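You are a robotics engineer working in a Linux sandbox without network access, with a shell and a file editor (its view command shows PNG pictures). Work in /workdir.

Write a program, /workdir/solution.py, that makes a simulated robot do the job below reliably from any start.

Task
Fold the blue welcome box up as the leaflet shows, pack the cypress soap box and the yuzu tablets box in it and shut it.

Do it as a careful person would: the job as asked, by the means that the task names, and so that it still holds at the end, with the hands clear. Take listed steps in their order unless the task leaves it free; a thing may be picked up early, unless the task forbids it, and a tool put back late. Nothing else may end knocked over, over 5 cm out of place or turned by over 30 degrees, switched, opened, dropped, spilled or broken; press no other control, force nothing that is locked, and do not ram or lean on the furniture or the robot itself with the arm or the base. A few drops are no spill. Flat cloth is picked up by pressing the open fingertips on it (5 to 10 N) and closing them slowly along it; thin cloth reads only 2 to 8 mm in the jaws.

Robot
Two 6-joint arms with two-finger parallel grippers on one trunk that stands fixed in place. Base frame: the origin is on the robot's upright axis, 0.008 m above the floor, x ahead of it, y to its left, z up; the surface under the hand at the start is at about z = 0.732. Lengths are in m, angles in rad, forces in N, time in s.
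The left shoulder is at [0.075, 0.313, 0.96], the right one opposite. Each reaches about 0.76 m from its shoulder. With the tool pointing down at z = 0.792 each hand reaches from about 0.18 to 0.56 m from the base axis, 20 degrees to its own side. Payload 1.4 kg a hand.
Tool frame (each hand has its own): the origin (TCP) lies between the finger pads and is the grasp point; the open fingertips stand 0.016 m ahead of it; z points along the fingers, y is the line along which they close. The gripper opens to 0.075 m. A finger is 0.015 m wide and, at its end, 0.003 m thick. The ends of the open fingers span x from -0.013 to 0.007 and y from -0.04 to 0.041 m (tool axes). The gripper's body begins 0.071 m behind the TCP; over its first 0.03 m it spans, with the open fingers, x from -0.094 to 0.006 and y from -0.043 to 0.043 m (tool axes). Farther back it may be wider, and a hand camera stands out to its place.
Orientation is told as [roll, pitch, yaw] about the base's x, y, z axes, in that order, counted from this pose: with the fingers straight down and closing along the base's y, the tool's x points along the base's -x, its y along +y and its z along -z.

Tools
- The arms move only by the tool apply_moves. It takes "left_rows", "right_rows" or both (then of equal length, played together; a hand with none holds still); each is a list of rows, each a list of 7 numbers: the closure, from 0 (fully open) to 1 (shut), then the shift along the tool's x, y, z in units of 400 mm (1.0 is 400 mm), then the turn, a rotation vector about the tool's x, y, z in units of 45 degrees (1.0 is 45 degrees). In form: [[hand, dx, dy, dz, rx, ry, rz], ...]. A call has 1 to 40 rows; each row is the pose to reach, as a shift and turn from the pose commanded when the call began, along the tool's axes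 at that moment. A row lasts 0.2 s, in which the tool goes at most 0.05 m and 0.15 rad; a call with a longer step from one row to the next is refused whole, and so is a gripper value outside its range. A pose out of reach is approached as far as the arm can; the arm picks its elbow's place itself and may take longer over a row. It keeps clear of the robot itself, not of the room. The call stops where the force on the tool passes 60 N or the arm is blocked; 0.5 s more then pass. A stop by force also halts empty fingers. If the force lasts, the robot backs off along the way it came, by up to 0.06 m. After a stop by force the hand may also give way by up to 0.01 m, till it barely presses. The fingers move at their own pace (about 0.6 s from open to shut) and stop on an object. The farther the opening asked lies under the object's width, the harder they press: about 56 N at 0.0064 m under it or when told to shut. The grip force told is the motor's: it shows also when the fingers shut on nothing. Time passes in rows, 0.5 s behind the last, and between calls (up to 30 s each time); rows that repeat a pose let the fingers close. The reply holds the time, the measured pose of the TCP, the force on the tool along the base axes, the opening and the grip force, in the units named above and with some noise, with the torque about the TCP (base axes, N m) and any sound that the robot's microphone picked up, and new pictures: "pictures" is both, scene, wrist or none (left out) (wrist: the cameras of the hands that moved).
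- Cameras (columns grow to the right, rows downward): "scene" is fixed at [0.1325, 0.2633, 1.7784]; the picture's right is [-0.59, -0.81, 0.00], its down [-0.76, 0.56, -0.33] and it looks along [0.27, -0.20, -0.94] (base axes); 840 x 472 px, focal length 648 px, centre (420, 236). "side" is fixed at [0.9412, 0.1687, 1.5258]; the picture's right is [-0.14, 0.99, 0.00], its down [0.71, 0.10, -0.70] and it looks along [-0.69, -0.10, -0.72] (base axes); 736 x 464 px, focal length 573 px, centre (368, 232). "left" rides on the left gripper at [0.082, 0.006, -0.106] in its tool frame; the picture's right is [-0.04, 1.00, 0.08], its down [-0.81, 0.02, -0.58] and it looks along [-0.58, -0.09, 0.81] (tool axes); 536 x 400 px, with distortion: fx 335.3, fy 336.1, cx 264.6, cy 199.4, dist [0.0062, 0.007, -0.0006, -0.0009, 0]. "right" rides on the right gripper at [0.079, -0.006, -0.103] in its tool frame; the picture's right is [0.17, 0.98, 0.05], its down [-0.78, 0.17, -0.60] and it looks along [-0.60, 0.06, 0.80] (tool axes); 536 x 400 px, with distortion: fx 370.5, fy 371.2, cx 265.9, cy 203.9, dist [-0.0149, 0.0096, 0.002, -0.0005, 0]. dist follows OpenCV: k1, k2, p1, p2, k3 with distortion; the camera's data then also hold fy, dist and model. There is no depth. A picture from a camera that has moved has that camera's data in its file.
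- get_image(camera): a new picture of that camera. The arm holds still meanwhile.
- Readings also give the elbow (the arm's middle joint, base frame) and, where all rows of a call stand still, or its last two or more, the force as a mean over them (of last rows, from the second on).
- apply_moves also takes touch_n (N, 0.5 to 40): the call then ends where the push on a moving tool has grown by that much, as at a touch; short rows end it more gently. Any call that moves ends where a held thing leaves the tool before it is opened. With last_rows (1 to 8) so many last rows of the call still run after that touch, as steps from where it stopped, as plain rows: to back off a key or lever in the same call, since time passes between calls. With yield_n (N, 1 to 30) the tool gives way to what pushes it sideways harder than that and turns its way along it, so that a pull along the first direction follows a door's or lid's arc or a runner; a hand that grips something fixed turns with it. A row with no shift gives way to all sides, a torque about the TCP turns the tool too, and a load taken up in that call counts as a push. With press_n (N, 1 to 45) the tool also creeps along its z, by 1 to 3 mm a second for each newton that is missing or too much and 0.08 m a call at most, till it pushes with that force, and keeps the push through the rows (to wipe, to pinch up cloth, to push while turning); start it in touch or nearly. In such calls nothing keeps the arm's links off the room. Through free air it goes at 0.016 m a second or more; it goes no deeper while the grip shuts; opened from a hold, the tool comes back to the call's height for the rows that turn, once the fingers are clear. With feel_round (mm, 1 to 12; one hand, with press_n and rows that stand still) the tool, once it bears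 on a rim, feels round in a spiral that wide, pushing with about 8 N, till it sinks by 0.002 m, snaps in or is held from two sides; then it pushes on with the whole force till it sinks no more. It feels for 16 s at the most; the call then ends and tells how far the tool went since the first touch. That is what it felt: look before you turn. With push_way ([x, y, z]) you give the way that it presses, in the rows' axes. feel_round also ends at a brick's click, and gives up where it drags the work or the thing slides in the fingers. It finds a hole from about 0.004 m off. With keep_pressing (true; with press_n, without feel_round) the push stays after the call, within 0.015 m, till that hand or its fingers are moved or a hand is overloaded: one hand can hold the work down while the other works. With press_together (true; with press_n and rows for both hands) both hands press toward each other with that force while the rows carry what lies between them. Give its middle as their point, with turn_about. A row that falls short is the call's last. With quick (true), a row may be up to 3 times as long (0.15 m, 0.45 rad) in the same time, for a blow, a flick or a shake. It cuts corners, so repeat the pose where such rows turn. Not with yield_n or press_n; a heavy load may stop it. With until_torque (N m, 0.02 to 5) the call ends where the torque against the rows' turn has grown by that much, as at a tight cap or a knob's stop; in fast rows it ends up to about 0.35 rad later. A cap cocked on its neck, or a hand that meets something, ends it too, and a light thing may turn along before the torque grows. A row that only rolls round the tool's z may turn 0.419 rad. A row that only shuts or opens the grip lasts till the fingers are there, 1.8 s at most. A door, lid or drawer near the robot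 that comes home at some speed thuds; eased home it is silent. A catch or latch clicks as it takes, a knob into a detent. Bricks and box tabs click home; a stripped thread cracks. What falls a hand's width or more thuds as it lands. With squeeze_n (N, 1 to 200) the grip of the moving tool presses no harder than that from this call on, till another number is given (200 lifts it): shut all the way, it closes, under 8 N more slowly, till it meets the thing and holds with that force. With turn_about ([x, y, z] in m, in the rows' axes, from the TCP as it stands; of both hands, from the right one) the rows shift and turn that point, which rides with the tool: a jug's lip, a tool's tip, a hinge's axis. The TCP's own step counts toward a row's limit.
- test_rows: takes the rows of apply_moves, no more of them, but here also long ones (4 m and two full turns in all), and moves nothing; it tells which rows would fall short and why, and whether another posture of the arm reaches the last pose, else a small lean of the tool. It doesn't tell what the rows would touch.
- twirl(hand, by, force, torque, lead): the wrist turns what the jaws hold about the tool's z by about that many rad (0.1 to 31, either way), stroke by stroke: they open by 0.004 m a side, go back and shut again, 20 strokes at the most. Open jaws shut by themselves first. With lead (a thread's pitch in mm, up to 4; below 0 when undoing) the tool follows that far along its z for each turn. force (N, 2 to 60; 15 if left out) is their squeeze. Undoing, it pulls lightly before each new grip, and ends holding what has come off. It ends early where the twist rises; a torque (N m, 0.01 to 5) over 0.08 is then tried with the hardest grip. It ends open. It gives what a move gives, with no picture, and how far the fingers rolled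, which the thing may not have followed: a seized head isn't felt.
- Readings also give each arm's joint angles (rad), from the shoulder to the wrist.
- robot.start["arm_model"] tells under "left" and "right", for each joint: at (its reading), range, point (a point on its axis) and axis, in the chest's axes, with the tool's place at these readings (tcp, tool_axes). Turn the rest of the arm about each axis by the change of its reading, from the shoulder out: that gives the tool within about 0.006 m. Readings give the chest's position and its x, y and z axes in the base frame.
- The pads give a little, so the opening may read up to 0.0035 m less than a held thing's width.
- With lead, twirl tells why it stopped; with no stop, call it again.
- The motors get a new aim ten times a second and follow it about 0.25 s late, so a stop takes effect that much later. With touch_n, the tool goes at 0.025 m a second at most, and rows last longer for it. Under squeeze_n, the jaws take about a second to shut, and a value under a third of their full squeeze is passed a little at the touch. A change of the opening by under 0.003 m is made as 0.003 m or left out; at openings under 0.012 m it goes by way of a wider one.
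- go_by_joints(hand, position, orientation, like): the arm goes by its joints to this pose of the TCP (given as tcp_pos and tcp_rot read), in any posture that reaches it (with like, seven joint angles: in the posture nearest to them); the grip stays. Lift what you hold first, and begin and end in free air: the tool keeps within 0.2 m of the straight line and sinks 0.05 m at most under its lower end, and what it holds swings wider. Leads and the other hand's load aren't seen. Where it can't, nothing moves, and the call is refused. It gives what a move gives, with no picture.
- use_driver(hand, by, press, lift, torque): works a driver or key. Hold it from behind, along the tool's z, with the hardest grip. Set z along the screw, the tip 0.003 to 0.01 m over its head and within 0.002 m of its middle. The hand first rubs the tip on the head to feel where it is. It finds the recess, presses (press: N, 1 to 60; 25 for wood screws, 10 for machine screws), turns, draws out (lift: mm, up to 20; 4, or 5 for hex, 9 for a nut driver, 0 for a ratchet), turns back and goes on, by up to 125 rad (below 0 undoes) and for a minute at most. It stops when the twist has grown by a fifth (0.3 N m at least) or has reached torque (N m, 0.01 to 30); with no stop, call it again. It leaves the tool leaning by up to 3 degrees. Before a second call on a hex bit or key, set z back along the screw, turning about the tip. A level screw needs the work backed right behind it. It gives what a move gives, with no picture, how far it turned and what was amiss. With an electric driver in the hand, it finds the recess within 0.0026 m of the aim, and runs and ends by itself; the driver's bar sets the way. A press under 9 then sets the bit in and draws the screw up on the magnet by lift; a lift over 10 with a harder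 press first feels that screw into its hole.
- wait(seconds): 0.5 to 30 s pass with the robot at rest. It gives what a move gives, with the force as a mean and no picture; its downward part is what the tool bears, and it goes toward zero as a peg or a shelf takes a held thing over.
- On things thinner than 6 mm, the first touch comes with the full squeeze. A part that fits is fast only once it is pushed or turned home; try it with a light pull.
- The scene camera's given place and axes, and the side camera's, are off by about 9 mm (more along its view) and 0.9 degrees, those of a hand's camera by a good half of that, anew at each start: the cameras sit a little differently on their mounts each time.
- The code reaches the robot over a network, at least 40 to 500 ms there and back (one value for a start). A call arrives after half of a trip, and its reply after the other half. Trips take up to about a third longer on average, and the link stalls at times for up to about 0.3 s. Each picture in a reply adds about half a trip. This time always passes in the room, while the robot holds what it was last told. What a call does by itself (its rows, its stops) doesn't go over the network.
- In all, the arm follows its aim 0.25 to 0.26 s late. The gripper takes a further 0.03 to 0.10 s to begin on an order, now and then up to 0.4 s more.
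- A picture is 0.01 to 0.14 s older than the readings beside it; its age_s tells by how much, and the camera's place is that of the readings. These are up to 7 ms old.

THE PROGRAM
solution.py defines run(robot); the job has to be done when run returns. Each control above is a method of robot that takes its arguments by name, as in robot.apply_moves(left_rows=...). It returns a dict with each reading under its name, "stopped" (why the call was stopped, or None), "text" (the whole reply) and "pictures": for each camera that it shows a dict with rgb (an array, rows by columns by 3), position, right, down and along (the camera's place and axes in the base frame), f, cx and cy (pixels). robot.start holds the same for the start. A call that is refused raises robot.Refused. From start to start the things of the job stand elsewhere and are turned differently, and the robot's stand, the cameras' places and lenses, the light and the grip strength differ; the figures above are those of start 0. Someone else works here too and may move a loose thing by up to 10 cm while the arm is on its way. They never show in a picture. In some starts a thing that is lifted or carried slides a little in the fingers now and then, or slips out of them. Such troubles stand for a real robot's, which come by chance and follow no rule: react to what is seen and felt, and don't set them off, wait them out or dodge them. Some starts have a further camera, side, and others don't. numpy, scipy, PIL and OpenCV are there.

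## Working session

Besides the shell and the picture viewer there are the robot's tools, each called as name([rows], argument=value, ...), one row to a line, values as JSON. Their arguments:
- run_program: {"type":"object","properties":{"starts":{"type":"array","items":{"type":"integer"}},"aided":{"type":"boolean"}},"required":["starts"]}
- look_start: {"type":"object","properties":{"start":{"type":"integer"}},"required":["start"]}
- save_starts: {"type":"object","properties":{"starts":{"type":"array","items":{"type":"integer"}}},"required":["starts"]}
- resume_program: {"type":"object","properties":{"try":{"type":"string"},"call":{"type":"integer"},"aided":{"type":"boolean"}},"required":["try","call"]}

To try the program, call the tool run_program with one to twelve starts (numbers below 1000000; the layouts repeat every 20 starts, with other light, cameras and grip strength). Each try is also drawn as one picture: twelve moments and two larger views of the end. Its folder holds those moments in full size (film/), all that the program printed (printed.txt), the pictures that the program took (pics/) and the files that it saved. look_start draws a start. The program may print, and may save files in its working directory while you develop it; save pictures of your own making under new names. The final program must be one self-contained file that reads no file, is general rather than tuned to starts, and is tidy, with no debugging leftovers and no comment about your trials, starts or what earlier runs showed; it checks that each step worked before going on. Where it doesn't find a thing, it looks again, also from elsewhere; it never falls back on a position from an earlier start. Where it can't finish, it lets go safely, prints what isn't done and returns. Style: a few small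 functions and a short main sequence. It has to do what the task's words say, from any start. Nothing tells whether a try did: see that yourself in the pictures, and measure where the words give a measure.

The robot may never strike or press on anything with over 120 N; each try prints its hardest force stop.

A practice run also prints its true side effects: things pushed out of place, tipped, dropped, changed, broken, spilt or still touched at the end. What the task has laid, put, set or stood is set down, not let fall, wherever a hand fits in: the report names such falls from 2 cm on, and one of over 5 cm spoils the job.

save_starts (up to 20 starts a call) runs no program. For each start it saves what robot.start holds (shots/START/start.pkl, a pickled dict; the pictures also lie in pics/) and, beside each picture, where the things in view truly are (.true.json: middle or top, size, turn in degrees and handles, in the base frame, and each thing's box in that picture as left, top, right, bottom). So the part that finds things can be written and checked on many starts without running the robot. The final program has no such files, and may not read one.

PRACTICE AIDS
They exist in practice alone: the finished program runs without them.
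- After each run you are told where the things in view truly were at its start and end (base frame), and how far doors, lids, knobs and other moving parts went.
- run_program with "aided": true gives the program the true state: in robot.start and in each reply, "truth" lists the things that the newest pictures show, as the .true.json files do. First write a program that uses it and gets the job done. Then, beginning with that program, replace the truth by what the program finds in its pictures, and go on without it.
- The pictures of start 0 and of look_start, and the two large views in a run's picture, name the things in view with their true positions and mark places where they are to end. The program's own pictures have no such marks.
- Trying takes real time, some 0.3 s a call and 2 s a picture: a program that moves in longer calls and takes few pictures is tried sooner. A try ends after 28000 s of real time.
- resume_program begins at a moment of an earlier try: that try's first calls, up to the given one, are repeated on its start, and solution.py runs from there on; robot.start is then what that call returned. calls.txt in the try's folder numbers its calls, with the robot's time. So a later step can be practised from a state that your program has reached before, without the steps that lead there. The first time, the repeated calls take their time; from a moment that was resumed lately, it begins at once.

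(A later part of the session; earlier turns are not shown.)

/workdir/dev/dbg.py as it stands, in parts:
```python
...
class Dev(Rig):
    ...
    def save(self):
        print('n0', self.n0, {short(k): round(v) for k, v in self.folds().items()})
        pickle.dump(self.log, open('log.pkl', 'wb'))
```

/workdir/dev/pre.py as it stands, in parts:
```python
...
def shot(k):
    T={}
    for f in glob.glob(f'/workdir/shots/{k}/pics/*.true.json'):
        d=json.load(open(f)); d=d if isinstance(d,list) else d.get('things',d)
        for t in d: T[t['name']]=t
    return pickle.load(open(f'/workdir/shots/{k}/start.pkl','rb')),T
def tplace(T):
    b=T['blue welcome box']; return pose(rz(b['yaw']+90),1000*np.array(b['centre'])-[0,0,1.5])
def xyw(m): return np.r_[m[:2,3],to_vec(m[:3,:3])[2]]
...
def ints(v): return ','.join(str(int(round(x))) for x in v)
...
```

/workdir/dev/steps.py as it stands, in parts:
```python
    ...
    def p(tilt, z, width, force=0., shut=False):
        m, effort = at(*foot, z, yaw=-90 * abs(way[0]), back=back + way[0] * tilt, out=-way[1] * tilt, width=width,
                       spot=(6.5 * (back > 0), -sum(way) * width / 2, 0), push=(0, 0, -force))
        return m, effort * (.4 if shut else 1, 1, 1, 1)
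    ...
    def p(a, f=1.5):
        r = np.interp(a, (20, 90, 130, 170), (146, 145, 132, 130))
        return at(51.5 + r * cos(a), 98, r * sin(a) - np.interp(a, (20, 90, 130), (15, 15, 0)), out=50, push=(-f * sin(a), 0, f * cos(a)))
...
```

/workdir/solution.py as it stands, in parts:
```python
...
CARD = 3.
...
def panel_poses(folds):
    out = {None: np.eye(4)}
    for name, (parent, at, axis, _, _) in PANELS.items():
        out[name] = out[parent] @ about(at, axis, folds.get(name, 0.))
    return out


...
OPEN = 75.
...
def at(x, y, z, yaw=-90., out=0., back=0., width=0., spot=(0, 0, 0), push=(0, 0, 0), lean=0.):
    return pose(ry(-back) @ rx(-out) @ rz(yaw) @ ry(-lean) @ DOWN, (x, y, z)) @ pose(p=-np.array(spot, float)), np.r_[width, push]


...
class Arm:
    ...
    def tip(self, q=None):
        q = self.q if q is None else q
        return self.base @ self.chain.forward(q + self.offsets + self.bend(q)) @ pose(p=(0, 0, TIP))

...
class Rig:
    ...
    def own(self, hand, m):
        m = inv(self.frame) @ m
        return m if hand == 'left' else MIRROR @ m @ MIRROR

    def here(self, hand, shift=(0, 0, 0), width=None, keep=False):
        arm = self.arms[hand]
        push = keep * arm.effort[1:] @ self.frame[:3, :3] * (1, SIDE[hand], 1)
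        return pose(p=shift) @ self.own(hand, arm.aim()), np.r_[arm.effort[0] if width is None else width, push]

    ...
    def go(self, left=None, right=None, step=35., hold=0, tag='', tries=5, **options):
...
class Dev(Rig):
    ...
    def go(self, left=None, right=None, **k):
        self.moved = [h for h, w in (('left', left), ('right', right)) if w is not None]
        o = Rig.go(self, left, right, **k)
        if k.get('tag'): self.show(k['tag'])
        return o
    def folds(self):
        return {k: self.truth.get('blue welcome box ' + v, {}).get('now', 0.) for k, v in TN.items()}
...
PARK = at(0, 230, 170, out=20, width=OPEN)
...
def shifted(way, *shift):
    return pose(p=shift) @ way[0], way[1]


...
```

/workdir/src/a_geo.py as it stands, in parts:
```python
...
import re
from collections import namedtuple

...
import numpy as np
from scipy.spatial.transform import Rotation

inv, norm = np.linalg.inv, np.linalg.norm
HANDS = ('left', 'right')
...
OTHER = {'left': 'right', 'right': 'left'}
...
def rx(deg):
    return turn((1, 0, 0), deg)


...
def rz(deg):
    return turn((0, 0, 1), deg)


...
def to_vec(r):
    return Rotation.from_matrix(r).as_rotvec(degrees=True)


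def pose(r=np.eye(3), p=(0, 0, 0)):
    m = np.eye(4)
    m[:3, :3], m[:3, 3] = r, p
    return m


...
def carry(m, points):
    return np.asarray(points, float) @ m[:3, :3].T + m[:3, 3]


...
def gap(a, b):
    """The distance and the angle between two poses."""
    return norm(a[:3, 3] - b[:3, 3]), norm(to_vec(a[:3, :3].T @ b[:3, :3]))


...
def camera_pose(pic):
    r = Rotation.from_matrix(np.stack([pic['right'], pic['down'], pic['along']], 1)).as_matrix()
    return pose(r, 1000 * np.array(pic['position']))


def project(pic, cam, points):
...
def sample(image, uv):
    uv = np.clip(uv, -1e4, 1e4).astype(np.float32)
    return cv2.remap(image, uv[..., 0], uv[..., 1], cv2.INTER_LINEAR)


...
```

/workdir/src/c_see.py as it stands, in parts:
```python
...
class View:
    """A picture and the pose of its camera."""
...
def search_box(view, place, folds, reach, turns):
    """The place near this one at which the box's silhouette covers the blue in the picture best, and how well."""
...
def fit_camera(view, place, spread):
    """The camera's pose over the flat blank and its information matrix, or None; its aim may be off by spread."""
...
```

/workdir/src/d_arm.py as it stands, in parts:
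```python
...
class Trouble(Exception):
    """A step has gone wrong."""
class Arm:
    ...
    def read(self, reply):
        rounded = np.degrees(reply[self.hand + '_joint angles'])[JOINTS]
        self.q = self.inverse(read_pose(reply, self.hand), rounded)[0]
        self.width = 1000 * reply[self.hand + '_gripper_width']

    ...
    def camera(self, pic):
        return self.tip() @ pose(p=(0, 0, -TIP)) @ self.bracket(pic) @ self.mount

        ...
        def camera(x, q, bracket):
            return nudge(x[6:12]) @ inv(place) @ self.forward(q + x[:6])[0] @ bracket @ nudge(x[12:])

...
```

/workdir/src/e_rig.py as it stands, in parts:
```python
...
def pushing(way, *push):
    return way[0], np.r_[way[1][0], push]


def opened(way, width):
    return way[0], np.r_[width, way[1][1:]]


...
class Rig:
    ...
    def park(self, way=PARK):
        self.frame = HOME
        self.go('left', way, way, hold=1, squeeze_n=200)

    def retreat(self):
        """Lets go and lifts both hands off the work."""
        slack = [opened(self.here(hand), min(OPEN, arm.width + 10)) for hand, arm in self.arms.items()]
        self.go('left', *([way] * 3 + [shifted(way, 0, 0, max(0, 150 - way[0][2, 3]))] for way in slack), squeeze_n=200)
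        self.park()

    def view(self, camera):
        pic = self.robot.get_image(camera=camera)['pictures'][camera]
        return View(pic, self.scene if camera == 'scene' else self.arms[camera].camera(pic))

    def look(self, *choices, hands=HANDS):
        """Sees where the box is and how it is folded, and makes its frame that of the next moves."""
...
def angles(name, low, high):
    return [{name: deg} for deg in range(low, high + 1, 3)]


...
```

```bash
cd /workdir && cat > src/g_fold.py <<'EOF'


# ---------------------------------------------------------------- folding the tray

CORNER = (6.5, 0, 0)  # the fingertip's edge on the camera's side
SLANT = dict(out=25, spot=CORNER)


def cos(deg):
    return np.cos(np.radians(deg))


def sin(deg):
    return np.sin(np.radians(deg))


def on(panel, folds, *point):
    """Where a point of a panel lies at these folds, and the panel's normal."""
    m = panel_poses(folds)[panel]
    return carry(m, point), m[:3, 2]


def attempt(rig, action, *args):
    """Carries an action out and leaves both hands parked."""
    try:
        action(rig, *args)
        rig.park()
    except Trouble:
        rig.retreat()


def tipping(rig):
    """While the back wall is low, the box may rest on its lid as well as on its floor."""
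    return [{'back': deg, 'floor': tipped * deg} for deg in range(0, 46, 3) for tipped in (0, 1)
            if rig.folds['back'] < 45] + [{'floor': 0}]


def crease(rig, name, good, least, action, *args):
    """Repeats an action till the fold stays at a good angle; it has to keep the least one."""
    for _ in range(3):
        if rig.folds[name] >= good:
            return
        attempt(rig, action, *args)
        rig.look(tipping(rig), angles(name, int(rig.folds[name]) - 9, 114))
    if rig.folds[name] < least:
        raise Trouble(f'the {name} flap stays at only {rig.folds[name]:.0f} degrees')


def slide(rig, goal):
    """Slides the box by its two side flaps."""
    flat = rig.folds['back'] < 8
    hands = pose(rz(flat * to_vec(rig.place[:3, :3].T)[2] / 2), (60 * flat, 0, 0))
    touch = at(0, 125 if flat else 135, CARD, out=38, width=50, spot=CORNER)
    above, press = [shifted(touch, 0, 30, 90), shifted(touch, 0, 0, 12)], pushing(touch, 0, 0, -4)
    rig.frame = rig.place @ hands
    rig.go('left', above, above)
    rig.go('left', press, press, step=6)
    rig.frame = goal @ hands
    rig.go('left', press, press, step=10)
    rig.go('left', above[::-1], above[::-1], step=15)


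def square(rig, x):
    """Brings the box straight in front of the robot, that far from it."""
    goal = pose(p=(x, 0, TABLE))
    for _ in range(4):
        if np.less(gap(rig.place, goal), (12, 4)).all():
            return
        attempt(rig, slide, goal)
        rig.look(tipping(rig))
    raise Trouble('the box does not slide into place')


def hold(rig, hand, way):
    """Presses the box on the table."""
    touch = pushing(way, 0, 0, 0)
    rig.go(hand, [shifted(touch, -10, 50, 110), shifted(touch, 0, 0, 11)])
    rig.go(hand, [touch, way], step=6)


def let_go(rig, hand):
    rig.go(hand, [shifted(rig.here(hand), *shift) for shift in ((0, 0, 0), (0, 0, 15), (-10, 50, 110))], step=25)


def flap_hold(drag=0.):
    return at(0, 170, CARD, out=40, width=OPEN, spot=CORNER, push=(drag, 0, -30))


def pry(rig, hand, x, y, span):
    """Starts a crease: one finger pins the floor at x, y while the other grips the flap's cut edge and levers it up."""
    s, wide, level = np.sign(x), span + 4, -np.degrees(CARD / span)

    def way(tilt, z, width, force=0.):
        return at(x, y, z, back=s * tilt, width=width, spot=(0, -s * width / 2, 0), push=(0, 0, -force))

    rig.go(hand, [way(level, 110, wide), way(level, 12, wide)])
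    rig.go(hand, [way(level, CARD, wide), way(level, CARD, wide, 32)], step=4)
    rig.go(hand, opened(way(level, CARD, span, 32), 28), hold=3, squeeze_n=22)
    rig.go(hand, [opened(way(t, CARD, span - t * t / 200, 32), 28) for t in range(5, 46, 5)], hold=8)
    rig.go(hand, [opened(way(12, CARD, span - 1, 19), 28), *(way(12, CARD, wide, force) for force in (8, 2, 0)),
                  way(12, 20, wide), way(0, 110, wide)])


def fold_back(rig, hand):
    """Swings the back wall over, with a finger under the lid's wing."""
    def way(deg, force=0.):
        reach, drop = np.interp(deg, (20, 90, 130, 170), (146, 145, 132, 130)), np.interp(deg, (90, 130), (15, 0))
        return at(51.5 + reach * cos(deg), 98, reach * sin(deg) - drop, out=50, push=(-force * sin(deg), 0, force * cos(deg)))

    hold(rig, OTHER[hand], flap_hold())
    rig.go(hand, [at(*p, out=50) for p in ((30, 210, 140), (170, 180, 110), (202, 165, 20), (202, 98, 20))])
    rig.go(hand, [way(deg, 1.5) for deg in range(22, 143, 8)], hold=25)
    rig.go(hand, [way(deg) for deg in range(142, 65, -10)] + [at(120, 210, 140, out=50), PARK])
    let_go(rig, OTHER[hand])


def fold_front(rig, hand):
    """Swings the front wall over, with a finger under its edge."""
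    def way(deg, force=0.):
        reach, drop = np.interp(deg, (90, 130), (58, 48)), np.interp(deg, (20, 40, 90, 130), (15, 8, 8, 0))
        return at(-51.5 - reach * cos(deg), 25, reach * sin(deg) - drop, **SLANT,
                  push=(force * sin(max(deg, 90)), 0, min(0, force * cos(deg))))

    arc = range(25, 136, 10)
    hold(rig, OTHER[hand], flap_hold())
    rig.go(hand, [at(*p, **SLANT) for p in ((-110, 100, 120), (-116, 25, 50), (-116, 25, 3))])
    rig.go(hand, [way(deg, 4) for deg in arc], [flap_hold(-4 * sin(max(deg, 90))) for deg in arc])
    press_home(rig, hand, -1)


def wall_way(s, deg, force=0.):
    return at(s * (51.5 + 46 * cos(deg) + 3 * sin(deg)), 25, 1.5 + 46 * sin(deg) - 1.5 * cos(deg), **SLANT,
              push=(-s * force * sin(deg), 0, force * cos(deg)))


def to_wall(s, y=25):
    """The way to the outside of the back wall (s = 1) or of the front wall."""
    points = ((20, 215, 150), (150, 200, 120), (150, 130, 45), (150, y, 45)) if s > 0 else ((-90, 60, 110), (-90, y, 45))
    return [at(*p, **SLANT) for p in points]


def press_home(rig, hand, s):
    """Presses a wall that leans inward till its crease has set, and takes both hands away."""
    rig.go(hand, [wall_way(s, 135, 3), wall_way(s, 140, 12), wall_way(s, 148, 34)], flap_hold(4 * s), hold=30)
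    back = [wall_way(s, deg) for deg in range(135, 110 if s > 0 else 70, -10)]
    rig.go(hand, [wall_way(s, 135, 3), *back, *to_wall(s)[::-1], PARK], flap_hold())
    let_go(rig, OTHER[hand])


def press_wall(rig, hand, s):
    hold(rig, OTHER[hand], flap_hold())
    rig.go(hand, to_wall(s))
    rig.go(hand, [wall_way(s, deg, 3) for deg in range(115 if s > 0 else 75, 136, 10)], flap_hold(3 * s))
    press_home(rig, hand, s)


def raise_walls(rig):
    x = rig.place[0, 3]
    crease(rig, 'back', 13, 9, pry, 'left', 36, 104, 71)
    square(rig, min(x + 45, HOME[0, 3]))
    crease(rig, 'front', 13, 9, pry, 'right', -38, 45, 71)
    crease(rig, 'back', 60, 50, fold_back, 'left')
    square(rig, HOME[0, 3])
    crease(rig, 'front', 55, 55, fold_front, 'left')
    crease(rig, 'front', 82, 74, press_wall, 'left', -1)
    crease(rig, 'back', 82, 74, press_wall, 'left', 1)


def fold_ear(rig, hand, wall):
    """Swings an ear in from below, while the other hand's open jaws hold the floor and keep the walls upright."""
    def way(deg, force=0.):
        point, normal = on(f'left {wall} ear', {wall: rig.folds[wall], f'left {wall} ear': deg}, s * 68, 126, -3)
        return at(*point, yaw=80, out=22, back=np.interp(deg, (0, 150), (25, 30 if s > 0 else -15)),
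                  push=force * normal if deg < 90 else (0, -force, 0))

    s = 1 if wall == 'back' else -1
    hold(rig, OTHER[hand], at(0, 42, CARD, out=35, width=64, spot=CORNER, push=(0, 0, -24)))
    rig.go(hand, [shifted(way(-35), 0, 80, 100), shifted(way(-35), 0, 35, 20), way(-35)])
    rig.go(hand, [way(deg, 2) for deg in (*range(-15, 136, 15), 152)], hold=20)
    rig.go(hand, [way(deg) for deg in (130, 110, 90, 70)] + [shifted(way(70), 0, 70, 60), PARK])
    let_go(rig, OTHER[hand])


def fold_ears(rig):
    for hand in HANDS:
        square(rig, HOME[0, 3])
        for wall in ('back', 'front'):
            crease(rig, f'{hand} {wall} ear', 75, 62, fold_ear, hand, wall)


def grip_front(rig, hand, grip=at(-53, 45, 25, out=30)):
    """Takes the front wall between the jaws, sets it upright and, if need be, the box straight."""
    wide = opened(shifted(grip, 1.5 - 45 * cos(rig.folds['front']), 0, 0), 30)
    rig.go(hand, [shifted(wide, 0, 50, 90), wide])
    rig.go(hand, opened(wide, 0), hold=3, squeeze_n=30)
    rig.go(hand, grip)
    if not np.less(gap(rig.place, HOME), (12, 5)).all():
        rig.frame = rig.place = HOME
        rig.go(hand, grip, step=10)
    rig.go(hand, pushing(grip, 0, 0, -10))
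    rig.folds['front'] = 90.
    rig.look(hands=[OTHER[hand]])


def free_front(rig, hand):
    wide = opened(shifted(rig.here(hand), -5, 0, 0), 20)
    rig.go(hand, rig.here(hand), hold=2)
    rig.go(hand, [wide] * 3 + [shifted(wide, 0, 20, 25), shifted(wide, -30, 140, 70), PARK], squeeze_n=200)


def lift_way(deg, force=0.):
    """A finger's flank under the edge of the side flap."""
    point, normal = on('left outer', {'left outer': deg}, -30, 214.6, -1.5)
    width = np.interp(deg, (35, 85), (0, 68))
    return at(*point, yaw=0, lean=18, out=min(45, 100 - deg), width=width, spot=(6.5, -5.5 - width / 2, -22),
              push=force * (normal + (deg < 55) * rx(90) @ normal))


def roll_way(deg, width=68.):
    """One fingertip on the inner wall as it turns over the upright outer wall, which stands between the jaws."""
    top = min(88, .85 * deg)
    point, normal = on('left inner', {'left outer': 90, 'left top': top, 'left inner': deg - top}, -30, 196, -2)
    return at(*point, yaw=0, lean=18, out=np.interp(deg, (0, 60), (10, 0)), width=width, spot=(6.5, -width / 2, 0),
              push=2.5 * normal)


def roll_side(rig, hand):
    """Rolls a side flap up and over the ears and pinches it, so that its tab finds the slot."""
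    def astride(y, z, width, force=0.):
        return at(-28, y - width / 2, z, yaw=0, lean=18, width=width, spot=CORNER, push=(0, 0, -force))

    grip_front(rig, OTHER[hand])
    if rig.folds['back'] < 85:
        rig.go(hand, to_wall(1, 50) + [at(75, 50, 45, **SLANT)])
        rig.go(hand, to_wall(1, 50)[::-1] + [PARK])
        rig.look(angles('back', 72, 96), hands=[hand])
    grip = rig.here(OTHER[hand])
    rig.go(hand, [shifted(lift_way(11), 0, 40, z) for z in (80, 0)], shifted(grip, 0, 0, 30))
    rig.go(hand, lift_way(11))
    rig.go(hand, [lift_way(15, 1), lift_way(25, 1)], [grip, pushing(grip, 0, 0, -14)])
    rig.go(hand, [lift_way(deg, 1) for deg in (35, 45, 55, 65, 75, 85, 90)])
    rig.go(hand, [roll_way(deg) for deg in range(15, 91, 15)])
    rig.go(hand, [roll_way(105), roll_way(120)])
    rig.go(hand, [roll_way(deg, width) for deg, width in np.linspace((120, 62), (135, 37), 5)])
    rig.go(hand, [astride(96, 20, 31, 3), astride(96, 4, 31, 5)], hold=3)
    rig.go(hand, opened(astride(96, 4, 12, 1), 0), hold=10, squeeze_n=40)
    rig.go(hand, [astride(105, 6, 30), astride(105, 90, 30), at(-40, 200, 130, yaw=0), PARK], squeeze_n=200)
    free_front(rig, OTHER[hand])


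def seat(rig, hand):
    """Presses a rolled side down, so that its tab clicks home."""
    top = at(-10, 89, 61, back=15)
    above = [shifted(top, -20, 60, 50), shifted(top, 0, 0, 35), shifted(top, 0, 0, 9)]
    rig.go(hand, above)
    rig.go(hand, pushing(top, 0, 0, -18), step=6, hold=3)
    rig.go(hand, [top, *above[::-1]])


def roll_sides(rig):
    for hand in ('right', 'left'):
        outer, top, inner = (f'{hand} {part}' for part in ('outer', 'top', 'inner'))
        states = [{outer: a, top: b, inner: c} for a, b, c in
                  [(90, 90, 90), (90, 78, 102)] + [(a, b, b / 2) for a in range(0, 91, 15) for b in range(0, 91, 15)]]
        rig.heard = ''
        for _ in range(3):
            if rig.folds[top] + rig.folds[inner] < 165:
                attempt(rig, roll_side, hand)
                rig.look(states)
        if rig.folds[top] + rig.folds[inner] < 165:
            raise Trouble(f'the {hand} side does not stay rolled')
        attempt(rig, seat, hand)
        rig.look(states)
        if 'click' not in rig.heard:
            raise Trouble(f'the tab of the {hand} side has not clicked home')
EOF
cat > src/i_shut.py <<'EOF'


# ---------------------------------------------------------------- shutting

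TRAY = {'back': 89}


def riding(panel, folds, way):
    """A waypoint that is given over the flat blank, carried along with a panel."""
    m = panel_poses({**TRAY, **folds})[panel]
    return m @ way[0], np.r_[way[1][0], m[:3, :3] @ way[1][1:]]


def fold_wing(rig, hand):
    """Sweeps a wing round with one finger and pinches it toward the lid, which the other finger backs."""
    def way(deg, force=0.):
        point, normal = on('left wing', {**TRAY, 'left wing': deg}, 163, np.interp(deg, (60, 130), (125, 120)), -2.5)
        width = np.interp(deg, (90, 135), (60, 55.5 - point[0]))
        return at(*point, out=60, width=width, spot=(-5, -width / 2, 0), push=force * normal)

    grip_front(rig, OTHER[hand])
    rig.go(hand, [shifted(way(-25), -30, 90, 30), shifted(way(-25), 0, 40, 15), way(-25)])
    for arc in ((0, 15, 30, 45), (60, 75, 90), (105, 120, 135)):
        rig.go(hand, [way(deg, np.interp(deg, (45, 105, 120, 135), (5, 3, 3, 2))) for deg in arc])
    rig.go(hand, [way(150, 1), way(165)], hold=20)
    rig.go(hand, [way(deg) for deg in (145, 130, 115, 100, 80)])
    rig.go(hand, [shifted(way(80), 0, 60, 20), PARK])
    free_front(rig, OTHER[hand])


def fold_tuck(rig, hand):
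    """Takes the tuck flap by its faces and turns it over."""
    def way(deg, lid=0., reach=22., width=0.):
        return riding('tuck', {'tuck': deg, 'lid': lid}, at(209 + reach, 30, 0, out=20, back=-90, width=width))

    now = rig.folds['tuck'], rig.folds['lid']
    rig.go(hand, [shifted(way(*now, 40, 50), 0, 120, 10), way(*now, 40, 50), way(*now, 22, 50)])
    rig.go(hand, way(*now, 22, 16), hold=2)
    rig.go(hand, way(*now), hold=3, squeeze_n=30)
    rig.go(hand, [way(deg, -deg / 7.5) for deg in np.linspace(now[0] + 10, 95, 8)], hold=20)
    rig.go(hand, [way(deg, (58 - deg) / 2.9) for deg in np.linspace(95, 58, 4)], hold=1)
    rig.go(hand, [way(58, 0, 22, 30)] * 3 + [way(58, 0, 70, 30), way(20, 0, 70, 30)], squeeze_n=200)


def ridge_way(lid, tuck, slack=0., down=0., ahead=0., reach=36.):
    """The open jaws astride the fold between the lid and the tuck flap, with a fingertip on each."""
    near = on('tuck', {'tuck': tuck}, 209 + reach, 25, -CARD / 2)[0] - (0, 0, CARD / 2)
    tilt = np.interp(lid, (0, 25), (np.interp(tuck, (60, 110), (-5, 5)), 30))
    width = (near[2] + CARD / 2) / cos(tilt) + slack
    return riding('lid', {'lid': lid},
                  at(*near, out=20, back=-89 - tilt, width=width, spot=(6.5, -width / 2, 0), push=(ahead, 0, -down)))


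def follow(rig, hand, ways, drag):
    """Goes through waypoints, pushing along the way the harder the more the hand trails; gives that push."""
    for last, way in zip(ways, ways[1:]):
        along = (way[0] - last[0])[:3, 3] / gap(way[0], last[0])[0]
        rig.go(hand, pushing(way, *way[1][1:] + drag * along))
        drag = np.clip(drag + .2 * (way[0] - rig.own(hand, rig.arms[hand].tip()))[:3, 3] @ along, 0, 9)
    return drag


def lid_way(deg, width, tilt, force=0.):
    point, normal = on('lid', {**TRAY, 'lid': deg}, 175.5, 25, -2)
    return at(*point, out=20, back=tilt, width=width, spot=(6.5, width / 2, 0), push=force * normal)


def close_lid(rig, hand):
    """Brings the lid down with the tuck flap bent in, so that it passes behind the front wall."""
    def ridge(*degs):
        return [ridge_way(deg, np.interp(deg, (28, 48), (105, 123)), down=np.interp(deg, (0, 28, 60), (5, 4, 2.5)))
                for deg in degs]

    grip_front(rig, OTHER[hand], at(-53, 48, 44, out=50))
    if rig.folds['tuck'] < 40:
        fold_tuck(rig, hand)
    else:
        rig.go(hand, shifted(ridge_way(0, 30, 35), 0, 120, 30))
    rig.go(hand, ridge_way(0, 30, 35, reach=40))
    rig.go(hand, [ridge_way(0, deg, 12, 5, 1) for deg in (60, 75, 90)] + ridge(4))
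    drag = follow(rig, hand, ridge(4, 12, 20, 28), .5)
    free_front(rig, OTHER[hand])
    follow(rig, hand, ridge(28, 38, 48, 56, 63, 68), drag / 2)
    rig.go(hand, [lid_way(71, 46, 18, 3), lid_way(74, 65, 5, 3)])
    rig.go(hand, [lid_way(82, 65, 0, 4), lid_way(90, 65, 0, 5)])
    rig.go(hand, lid_way(90, 65, 0, 12), hold=30)
    rig.go(hand, [shifted(lid_way(90, 65, 0), 0, 0, z) for z in (0, 15)], step=4)
    rig.go(hand, shifted(lid_way(90, 65, 0), 0, 0, 100))


def shut(rig):
    for hand in HANDS:
        crease(rig, hand + ' wing', 86, 78, fold_wing, hand)
    attempt(rig, close_lid, 'right')
    rig.look([{'lid': lid, 'tuck': tuck} for lid in range(0, 91, 6) for tuck in (0, 50, 70, 90)])
    if rig.folds['lid'] < 86:
        raise Trouble(f"the lid stands open by {90 - rig.folds['lid']:.0f} degrees")
EOF
cat > src/z_main.py <<'EOF'


# ---------------------------------------------------------------- the job

STEPS = [('finding the box', calibrate), ('making room', make_room), ('raising the front and back walls', raise_walls),
         ('folding the ears in', fold_ears), ('rolling the side walls', roll_sides), ('packing', pack),
         ('shutting the lid', shut)]


def run(robot):
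    rig = Rig(robot)
    for n, (_, step) in enumerate(STEPS):
        try:
            step(rig)
        except (Trouble, robot.Refused) as trouble:
            print(f"Stopped, since {trouble}. Not done: {', '.join(name for name, _ in STEPS[n:])}.")
            with suppress(Trouble, robot.Refused):
                rig.retreat()
            return
    print('The box is folded, packed and shut.')
EOF
sed -i 's/^from collections import namedtuple$/from collections import namedtuple\nfrom contextlib import suppress/' src/a_geo.py
sed -n '/^def opener/,/^$/p' runs/017*/solution.py; cat runs/017*/printed.txt | cut -c1-150; sed -n '/^def hold/,/^$/p;/^def ear_way/,/^$/p' runs/032*/solution.py; cat runs/032*/printed.txt | cut -c1-150 | head -20
```

```text
def opener(r,hand,x,y,way,tilts,squeeze=22,press=36,**k):
    def p(t,z,w,f=0,shut=False):
        m,e=at(x,y,z,back=way*t,width=w,spot=(0,-way*w/2,0),push=(0,0,-f))
        if shut: e[0]=20
        return m,e
    move(r,hand,[p(-2.3,90,75),p(-2.3,12,75)],squeeze_n=squeeze,hold=3)
    move(r,hand,[p(-2.3,3,75),p(-2.3,3,75,press)],step=4,tag='down')
    move(r,hand,p(-2.3,3,71,press,1),hold=4,tag='shut')
    for t in tilts:
        move(r,hand,p(t,3,71-t*t/450,press,1),tag=f'tilt{t}',**k)
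    move(r,hand,[p(t/2,3,69,12,1),p(t/2,3,75,2),p(t/2,3,75,2),p(t/2,3,75),p(t/2,40,75),p(0,100,75),PARK],tag='off')
def run(robot):
    r=Dev(robot,'005_start9')
    try:
        r.go(PARK,PARK); r.show('park','scene'); r.locate()
        opener(r,'left',36,104,1,(15,25,35,45)); r.locate()
        opener(r,'right',-38,45,-1,(15,25,35,45)); r.locate()
        slide(r,r.W@pose(p=(360,0,747.5))); r.locate(); r.go(PARK,PARK)
    finally: r.save()
#2 park:  || l -2,231,169 e-2,1,-1 r -1,231,168 e-1,1,-2
#4 down:  || l 68,104,-8 e-6,0,-9
#5 shut:  || l 67,103,-6 e-4,-1,-8 w72
#6 tilt15: back=22 lbe=7 || l 61,103,0 e-9,-1,-12 w71
#7 tilt25: back=36 || l 58,105,6 e-9,1,-12 w68
#8 tilt35: back=47 | box 1,0,2,-1,1| l 58,104,10 e-6,0,-13 w61
#9 tilt45: back=49 lfe=2 lo=2 | box -7,2,3,-2,2| l 59,98,14 e-1,-6,-12 w51
#10 off: lbe=0 lo=-0 | box -18,3,0,-2,0| l 0,230,169 e0,0,-1
#12 down: back=21 || r -80,51,-6 e-4,6,-8
#13 shut:  || r -78,51,-6 e-5,6,-8 w71
#14 tilt15: front=22 || r -74,48,7 e-2,3,-5 w69
#15 tilt25: front=35 || r -71,48,13 e-1,3,-5 w67
#16 tilt35: front=46 || r -69,49,17 e-3,4,-6 w61
  out of reach tilt45 right 29 [ 48.  84.  43.  77.  65. -56.]
#17 tilt45:  | box 23,23,0,-1,0| r -51,23,13 e11,-22,-13 w54
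#18 off: front=19 | box 20,-10,17,-4,19| r 5,231,168 e5,1,-2
#22 slid: back=18 | box -1,10,0,-1,0| l -2,121,79 e-2,1,-3 r -1,118,79 e-1,-1,-4
n0 0 {'front': 19, 'back': 18, 'lid': 0, 'tuck': 0, 'lfe': 1, 'lbe': 0, 'lo': 0, 'lt': 0, 'li': 0, 'lw': 0, 'rfe': 0, 'rbe': 0, 'ro': 0, 'rt': 0, 'ri'
def hold(r, hand, x, y, out=35, force=14, width=60):
    k = dict(out=out, width=width, spot=CORNER)
    move(r, hand, [at(x, y + 50, 110, **k), at(x, y, 14, **k)], squeeze_n=200)
    move(r, hand, [at(x, y, CARD, **k), at(x, y, CARD, push=(0, 0, -force), **k)], step=6, tag='hold')

def ear_way(name, wall, e, force=0.):
    s = 1 if name == 'back' else -1
    m = panel_poses({name: wall, f'left {name} ear': e})[f'left {name} ear']
    return at(*carry(m, (s * 68, 126, -3)) + (0, 0, 1.5), yaw=85, out=22, back=np.interp(e, (0, 150), (25, 30 if s > 0 else -15)),
              push=force * (m[:3, 2] if e < 90 else np.array([0, -1., 0])))

#1 go: front=88 back=76 lfe=-12 rfe=-12 | box 7,1,0,-2,0| l -81,21,46 e-1,2,-2 r -8,167,0 e-8,2,-7
#3 behind:  || l 151,17,50 e1,-2,2
#4 135: back=128 || l 28,19,36 e7,0,-2 r -5,169,2 e-5,4,-6
#5 press: back=148 lbe=-23 rbe=-23 || l 6,18,14 e-8,-1,-16 r -3,168,3 e-3,3,-4
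#6 off: back=86 lbe=-9 rbe=-9 | box 2,0,0,-1,0| l 148,193,118 e-2,-1,-4 r -9,169,0 e-9,4,-7
  ! 8  the right forearm leant on something, up to 4 N
#9 hold: front=84 back=80 | box -2,1,0,1,0| r -5,40,2 e-5,4,-5
#10 at:  || l 86,122,21 e9,4,8
#11 90: back=81 lbe=100 || l 17,90,23 e-2,-3,-1
#12 top: back=77 lid=-2 lbe=149 || l 30,53,23 e-5,-6,2
#13 back: lbe=84 || l 21,105,21 e-1,0,-2
#15 at:  || l -74,117,16 e2,0,1
#16 90: lfe=98 || l -18,92,24 e0,-1,3
#17 top: lfe=152 || l -31,57,22 e3,-2,2
#18 back: lfe=86 || l -22,104,22 e-1,-1,0
#23 hold:  || l -6,41,1 e-6,5,-6
#24 at:  || r 90,122,19 e12,4,7
#25 90: back=79 rbe=97 || r 19,92,25 e-1,-1,-1
#26 top: back=76 rbe=151 || r 33,56,25 e-3,-4,3
#27 back: rbe=85 || r 23,105,25 e-1,0,0
```

save_starts(starts=[20,21,22,23,24,25,26,27,28,29,30,31,32,33,34,35,36,37,38,39])

```text
shots/20: start.pkl, pics/000_scene.true.json, pics/000_right.true.json, pics/000_left.true.json, pics/000_side.true.json
shots/21: start.pkl, pics/000_scene.true.json, pics/000_right.true.json, pics/000_left.true.json, pics/000_side.true.json
shots/22: start.pkl, pics/000_scene.true.json, pics/000_right.true.json, pics/000_left.true.json, pics/000_side.true.json
shots/23: start.pkl, pics/000_scene.true.json, pics/000_right.true.json, pics/000_left.true.json, pics/000_side.true.json
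shots/24: start.pkl, pics/000_scene.true.json, pics/000_right.true.json, pics/000_left.true.json, pics/000_side.true.json
shots/25: start.pkl, pics/000_scene.true.json, pics/000_right.true.json, pics/000_left.true.json, pics/000_side.true.json
shots/26: start.pkl, pics/000_scene.true.json, pics/000_right.true.json, pics/000_left.true.json, pics/000_side.true.json
shots/27: start.pkl, pics/000_scene.true.json, pics/000_right.true.json, pics/000_left.true.json, pics/000_side.true.json
shots/28: start.pkl, pics/000_scene.true.json, pics/000_right.true.json, pics/000_left.true.json, pics/000_side.true.json
shots/29: start.pkl, pics/000_scene.true.json, pics/000_right.true.json, pics/000_left.true.json, pics/000_side.true.json
shots/30: start.pkl, pics/000_scene.true.json, pics/000_right.true.json, pics/000_left.true.json, pics/000_side.true.json
shots/31: start.pkl, pics/000_scene.true.json, pics/000_right.true.json, pics/000_left.true.json, pics/000_side.true.json
shots/32: start.pkl, pics/000_scene.true.json, pics/000_right.true.json, pics/000_left.true.json, pics/000_side.true.json
shots/33: start.pkl, pics/000_scene.true.json, pics/000_right.true.json, pics/000_left.true.json, pics/000_side.true.json
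shots/34: start.pkl, pics/000_scene.true.json, pics/000_right.true.json, pics/000_left.true.json, pics/000_side.true.json
shots/35: start.pkl, pics/000_scene.true.json, pics/000_right.true.json, pics/000_left.true.json, pics/000_side.true.json
shots/36: start.pkl, pics/000_scene.true.json, pics/000_right.true.json, pics/000_left.true.json, pics/000_side.true.json
shots/37: start.pkl, pics/000_scene.true.json, pics/000_right.true.json, pics/000_left.true.json, pics/000_side.true.json
shots/38: start.pkl, pics/000_scene.true.json, pics/000_right.true.json, pics/000_left.true.json, pics/000_side.true.json
shots/39: start.pkl, pics/000_scene.true.json, pics/000_right.true.json, pics/000_left.true.json, pics/000_side.true.json
```

```bash
cd /workdir && python3 - <<'EOF'
s=open('/workdir/src/g_fold.py').read()
a=s.index('def pry'); b=s.index('def fold_back')
s=s[:a]+'''def pry(rig, hand, x, y):
    """Starts a crease: one finger pins the floor at x, y while the other grips the flap's cut edge and levers it up."""
    def way(tilt, z, span=OPEN, force=0.):
        way = at(x, y, z, back=np.sign(x) * tilt, spot=(0, -np.sign(x) * span / 2, 0), push=(0, 0, -force))
        return opened(way, OPEN if span == OPEN else 20)

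    level = -np.degrees(CARD / OPEN)
    rig.go(hand, [way(level, 110), way(level, 12)])
    rig.go(hand, [way(level, CARD), way(level, CARD, OPEN, 36)], step=4)
    rig.go(hand, way(level, CARD, 71, 36), hold=4, squeeze_n=22)
    rig.go(hand, [way(tilt, CARD, 71 - tilt ** 2 / 450, 36) for tilt in range(5, 36, 5)], hold=10)
    rig.go(hand, [way(15, CARD, 69, 12), *[way(15, CARD, OPEN, 2)] * 3, way(15, CARD), way(15, 40), way(0, 110)])


'''+s[b:]
s=s.replace("36, 104, 71)","36, 104)").replace("-38, 45, 71)","-38, 45)").replace("at(0, 42, CARD, out=35, width=64","at(0, 42, CARD, out=35, back=15, width=64")
open('/workdir/src/g_fold.py','w').write(s)
EOF
cat > src/f_items.py <<'EOF'


# ---------------------------------------------------------------- finding the small boxes

LENGTHS, WIDTHS, HEIGHT = range(68, 101, 4), range(40, 57, 4), 17.
Item = namedtuple('Item', 'score place size')


def edge_maps(image):
    """How clearly an edge runs across the rows, and across the columns, at each cell of an image."""
    down, right = (norm(cv2.Sobel(cv2.blur(image, size), cv2.CV_32F, *order), axis=2) / 8
                   for size, order in (((3, 1), (0, 1)), ((1, 3), (1, 0))))
    return [np.maximum(a - b, 0) / (a + .04) for a, b in ((down, right), (right, down))]


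def item_scores(view, colours, bare, frame, grid):
    """For each point of a grid, how well a small box along the frame's x fits there, and its best length and width."""
    pixels = [project(view.pic, inv(frame) @ view.camera, grid + (0, 0, z)) for z in (HEIGHT, 0)]
    top, foot = (edge_maps(sample(colours, uv)) for uv in pixels)
    toward = carry(inv(frame), view.camera[:3, 3]) - grid
    inner, outer = (cv2.boxFilter(sample(bare, pixels[1]), -1, size, normalize=False) for size in ((39, 59), (53, 73)))
    score, sizes = (outer - inner) / (53 * 73 - 39 * 59), []
    for axis, spans, side in ((0, LENGTHS, WIDTHS[0]), (1, WIDTHS, LENGTHS[0])):
        high, low = (uniform_filter1d(m[axis], int(side / CELL) + 1, 1 - axis) for m in (top, foot))
        ahead, behind = (high + .4 * low * (s * toward[..., axis] > .15 * toward[..., 2]) for s in (1, -1))
        pairs = np.array([np.roll(ahead, -k, axis) * np.roll(behind, k, axis) for k in np.int32(np.divide(spans, 2 * CELL))])
        score = score * pairs.max(0) ** .25
        sizes.append(np.take(spans, pairs.argmax(0)))
    return score, np.stack(sizes, -1)


def find_items(view, centre, reach):
    """The small boxes that lie on the bare table within reach of a point, the clearest first."""
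    rgb = view.pic['rgb'].astype(np.float32)
    colours, bare = np.log(rgb + 30), np.clip(((rgb[..., 0] - rgb[..., 2]) / (rgb.sum(2) + 30) - .06) / .04, 0, 1)
    steps = np.arange(-reach - 70, reach + 70, CELL)
    grid, found = np.stack(np.meshgrid(steps, steps, 0., indexing='ij'), -1)[:, :, 0], []
    for deg in range(0, 180, 4):
        frame = pose(rz(deg), (*centre[:2], TABLE))
        score, sizes = item_scores(view, colours, bare, frame, grid)
        peaks = (score > .3) & (score == cv2.dilate(score, np.ones((25, 25)))) & (norm(grid, axis=2) < reach)
        found += [Item(s, frame @ pose(p=p), size) for s, p, size in zip(score[peaks], grid[peaks], sizes[peaks])]
    items = []
    for item in sorted(found, key=lambda i: -i.score):
        if all(gap(item.place, other.place)[0] > 55 for other in items):
            items.append(item)
    return items


def make_room(rig): pass
def pack(rig): pass
EOF
sed -i 's/^from scipy.spatial.transform/from scipy.ndimage import uniform_filter1d\nfrom scipy.spatial.transform/' src/a_geo.py
cat > dev/ti.py <<'EOF'
exec(open('/workdir/dev/pre.py').read())
from multiprocessing import Pool
def one(k):
    S,T=shot(k); pic=S['pictures']['scene']; V=View(pic,camera_pose(pic)); tp=tplace(T); dz=tp[2,3]-740; tp[2,3]=740
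    f=f'/workdir/shots/{k}/cam.npy'
    if not os.path.exists(f):
        place,sc=search_box(V,pose(p=(340,0,740)),{},250,range(-60,61,2)); np.save(f,tp@fit_camera(V,place,1)[0])
    V.camera=np.load(f); t=time.time(); o=f'{k}'
    for n,s in(('cypress soap box',-1),('yuzu tablets box',1)):
        I=find_items(V,(480,s*300),300); c=1000*np.array(T[n]['centre']); P=pose(rz(T[n]['yaw']),(*c[:2],740))
        hit=[i for i in I if gap(i.place,P)[0]<30]; miss=[i for i in I if gap(i.place,P)[0]>=30]
        o+=' | '+(f"{hit[0].score:.2f} e{ints([*xyw(inv(P)@hit[0].place)[:2],(xyw(inv(P)@hit[0].place)[2]+90)%180-90])} s{ints(hit[0].size-1000*np.array(T[n]['size'][:2]))}" if hit else '-')+(f" x{miss[0].score:.2f}@{ints(miss[0].place[:2,3])}" if miss else '')
    return o+f' {time.time()-t:.0f}s'
with Pool(2) as p: print('\n'.join(p.map(one,eval(sys.argv[1]))))
EOF
time python3 dev/ti.py 'range(20)'
```

```text
0 | 0.51 e9,5,85 s2,-2 x0.59@624,-332 | 0.87 e3,3,1 s0,-4 x0.50@623,155 3s
1 | 0.96 e-2,-2,1 s1,-2 x0.50@330,-265 | 0.89 e0,1,-1 s0,-4 x0.52@502,526 3s
2 | 0.68 e3,1,0 s0,0 x0.54@528,-169 | - x0.42@736,181 3s
3 | - x0.36@255,-209 | 0.98 e-3,1,0 s-1,-3 x0.48@297,273 3s
4 | 0.77 e3,0,1 s-1,-2 x0.46@239,-236 | 0.97 e2,1,-1 s-1,-1 x0.52@373,111 3s
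5 | 0.87 e-1,-7,-2 s0,-13 x0.52@525,-539 | - x0.55@478,190 3s
6 | 0.87 e0,0,0 s-1,1 x0.55@569,-472 | 0.41 e-4,-3,31 s-18,9 x0.46@331,487 3s
7 | 0.86 e0,-5,0 s0,-13 x0.74@380,-504 | - x0.65@482,212 3s
8 | 0.52 e-4,-12,-88 s-5,1 x0.51@688,-278 | 0.91 e0,-1,-1 s0,0 x0.55@432,243 3s
9 | 0.89 e-1,-1,0 s-1,0 x0.52@333,-133 | 0.89 e2,2,3 s1,-4 x0.49@353,239 3s
10 | 0.71 e1,0,0 s2,-2 x0.49@375,-54 | 0.75 e1,3,1 s1,-1 x0.46@407,315 3s
11 | 0.88 e2,-2,1 s-2,-1 x0.56@308,-73 | 0.85 e-2,3,-2 s-2,-3 x0.62@468,514 3s
12 | 0.35 e-3,-17,-22 s21,-1 x0.55@652,-145 | 0.79 e2,1,-2 s0,0 x0.50@644,143 3s
13 | 0.76 e0,0,2 s-2,0 x0.38@479,-288 | 0.94 e-1,0,-1 s-2,1 x0.53@293,83 3s
14 | 0.55 e0,0,-1 s-2,-1 x0.47@300,-193 | 0.91 e-3,1,0 s0,-2 x0.48@664,192 3s
15 | 0.89 e0,1,0 s0,-1 x0.54@411,-70 | - x0.53@257,269 3s
16 | 0.91 e0,0,0 s1,1 x0.51@400,-279 | 0.82 e0,2,0 s0,-4 x0.50@742,302 3s
17 | 0.98 e-2,-2,0 s-2,0 x0.54@281,-247 | 0.50 e-4,2,1 s-3,-4 x0.39@447,533 3s
18 | 0.92 e0,1,0 s0,-3 x0.68@418,-558 | - x0.48@634,77 3s
19 | - x0.40@254,-308 | 0.32 e0,-4,-2 s-1,-9 x0.41@293,94 3s
real	0m40.992s
user	1m13.454s
sys	0m0.973s
```

```bash
cd /workdir && python3 - <<'EOF'
s=open('/workdir/src/f_items.py').read()
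s=s.replace("range(40, 57, 4), 17.","range(44, 57, 4), 17.")
s=s.replace("np.maximum(a - b, 0) / (a + .04)","np.maximum(a - 2 * b - .01, 0) / (a + .02)")
s=s.replace("pairs = np.array([np.roll(ahead, -k, axis) * np.roll(behind, k, axis) for k in np.int32(np.divide(spans, 2 * CELL))])","pairs = np.array([np.roll(ahead, -k, axis) * np.roll(behind, k, axis) for k in np.int32(np.divide(spans, 2 * CELL))])")
s=s.replace("score = score * pairs.max(0) ** .25","score = score * np.sqrt(np.abs(pairs.max(0)))").replace("(score > .3)","(score > .05)")
open('/workdir/src/f_items.py','w').write(s)
EOF
time python3 dev/ti.py 'range(40)' | sed 's/ [0-9]s$//'
```

```text
0 | 0.19 e10,7,89 s-2,2 x0.27@256,-196 | 0.55 e3,1,1 s0,0 x0.18@712,182
1 | 0.74 e0,-1,1 s1,-2 x0.21@330,-265 | 0.55 e0,1,-1 s0,0 x0.24@502,526
2 | 0.41 e3,1,0 s0,0 x0.26@528,-169 | - x0.17@544,286
3 | - x0.10@645,-220 | 0.79 e-3,1,0 s-1,-3 x0.19@297,273
4 | 0.53 e3,0,1 s-1,-2 x0.22@239,-236 | 0.77 e2,1,-1 s-1,-1 x0.29@340,514
5 | 0.63 e-1,-1,-2 s0,-1 x0.20@525,-539 | - x0.31@478,190
6 | 0.63 e0,0,0 s-1,1 x0.34@569,-472 | 0.14 e-4,-3,31 s-18,9 x0.17@332,504
7 | 0.61 e0,1,0 s0,-1 x0.43@380,-504 | 0.06 e20,0,43 s3,10 x0.31@482,212
8 | 0.22 e-8,-12,-88 s-5,-3 x0.28@688,-278 | 0.67 e0,-1,-1 s0,0 x0.30@432,243
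9 | 0.63 e-1,-1,0 s-1,0 x0.27@333,-133 | 0.64 e2,2,3 s1,-4 x0.21@353,239
10 | 0.40 e1,0,0 s2,-2 x0.24@375,-54 | 0.40 e1,3,1 s1,-1 x0.19@407,315
11 | 0.60 e2,-2,1 s-2,-1 x0.28@308,-73 | 0.48 e-1,2,2 s-2,1 x0.25@276,298
12 | 0.07 e-5,-17,-22 s21,-1 x0.30@652,-145 | 0.52 e2,1,-2 s0,0 x0.19@351,206
13 | 0.49 e0,0,2 s-2,0 x0.18@479,-286 | 0.72 e1,0,-1 s-2,1 x0.27@500,493
14 | 0.37 e0,0,-1 s-2,-1 x0.18@300,-193 | 0.64 e-3,1,0 s0,-2 x0.17@557,75
15 | 0.61 e0,1,0 s0,-1 x0.25@409,-71 | - x0.24@257,269
16 | 0.66 e0,0,0 s1,-3 x0.25@400,-279 | 0.60 e0,2,0 s0,0 x0.21@537,127
17 | 0.83 e-2,-2,0 s-2,0 x0.25@281,-247 | 0.28 e-4,2,1 s-3,-4 x0.14@350,131
18 | 0.77 e0,1,0 s0,-3 x0.36@418,-558 | - x0.22@589,203
19 | 0.10 e-6,22,7 s-10,0 x0.12@254,-310 | - x0.21@293,94
20 | 0.42 e3,-3,-3 s-2,2 x0.37@583,-422 | 0.37 e3,2,-3 s0,0 x0.15@614,132
21 | 0.81 e-2,-2,1 s1,2 x0.27@327,-267 | 0.51 e-2,1,-1 s0,0 x0.31@427,488
22 | 0.49 e1,-1,0 s0,0 x0.19@527,-164 | 0.58 e2,3,0 s1,-1 x0.28@363,546
23 | 0.63 e-1,-1,1 s-1,-2 x0.28@322,-101 | - x0.24@692,444
24 | 0.66 e3,0,1 s-1,-2 x0.27@239,-236 | 0.79 e2,3,-1 s-1,-5 x0.29@341,517
25 | 0.63 e-1,-3,-2 s0,-1 x0.07@374,-130 | 0.47 e0,3,1 s0,-2 x0.25@382,397
26 | 0.82 e0,0,0 s-1,1 x0.20@444,-496 | 0.70 e1,0,-1 s-2,1 x0.19@261,360
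27 | 0.19 e0,1,0 s0,-1 x0.28@248,-201 | 0.69 e1,2,-1 s-1,-2 x0.19@461,104
28 | - x0.15@555,-175 | 0.60 e0,1,-1 s0,-4 x0.18@432,243
29 | 0.57 e-1,-1,0 s-1,0 x0.28@333,-133 | 0.54 e2,2,3 s1,-4 x0.20@351,237
30 | 0.74 e1,0,0 s2,-2 x0.21@377,-58 | 0.69 e1,1,1 s1,-1 x0.19@409,313
31 | 0.61 e2,-2,1 s-2,-1 x0.23@307,-67 | 0.40 e-3,3,-2 s-2,1 x0.11@504,278
32 | 0.47 e0,1,2 s1,-1 x0.12@476,-524 | - x0.20@521,444
33 | 0.41 e2,3,-2 s-2,0 x0.26@500,-428 | 0.56 e-1,2,3 s-2,1 x0.21@458,388
34 | 0.34 e0,0,-1 s-2,-1 x0.36@406,-566 | 0.78 e-3,-1,0 s0,-2 x0.23@553,76
35 | 0.12 e-4,-3,0 s-8,-9 x0.22@556,-126 | 0.52 e-1,-1,-2 s0,2 x0.15@258,271
36 | 0.58 e-2,0,0 s-3,-3 x0.33@400,-279 | 0.50 e0,2,0 s0,0 x0.21@413,510
37 | 0.80 e-2,-2,0 s-2,0 x0.25@280,-249 | - x0.14@278,119
38 | 0.74 e0,1,0 s0,-3 x0.30@306,-202 | 0.47 e-1,-1,2 s-1,0 x0.27@402,158
39 | 0.71 e-1,-1,-1 s-2,0 x0.33@392,-314 | 0.64 e0,0,-2 s-1,-5 x0.22@386,56
real	1m10.412s
user	2m15.829s
sys	0m2.009s
```

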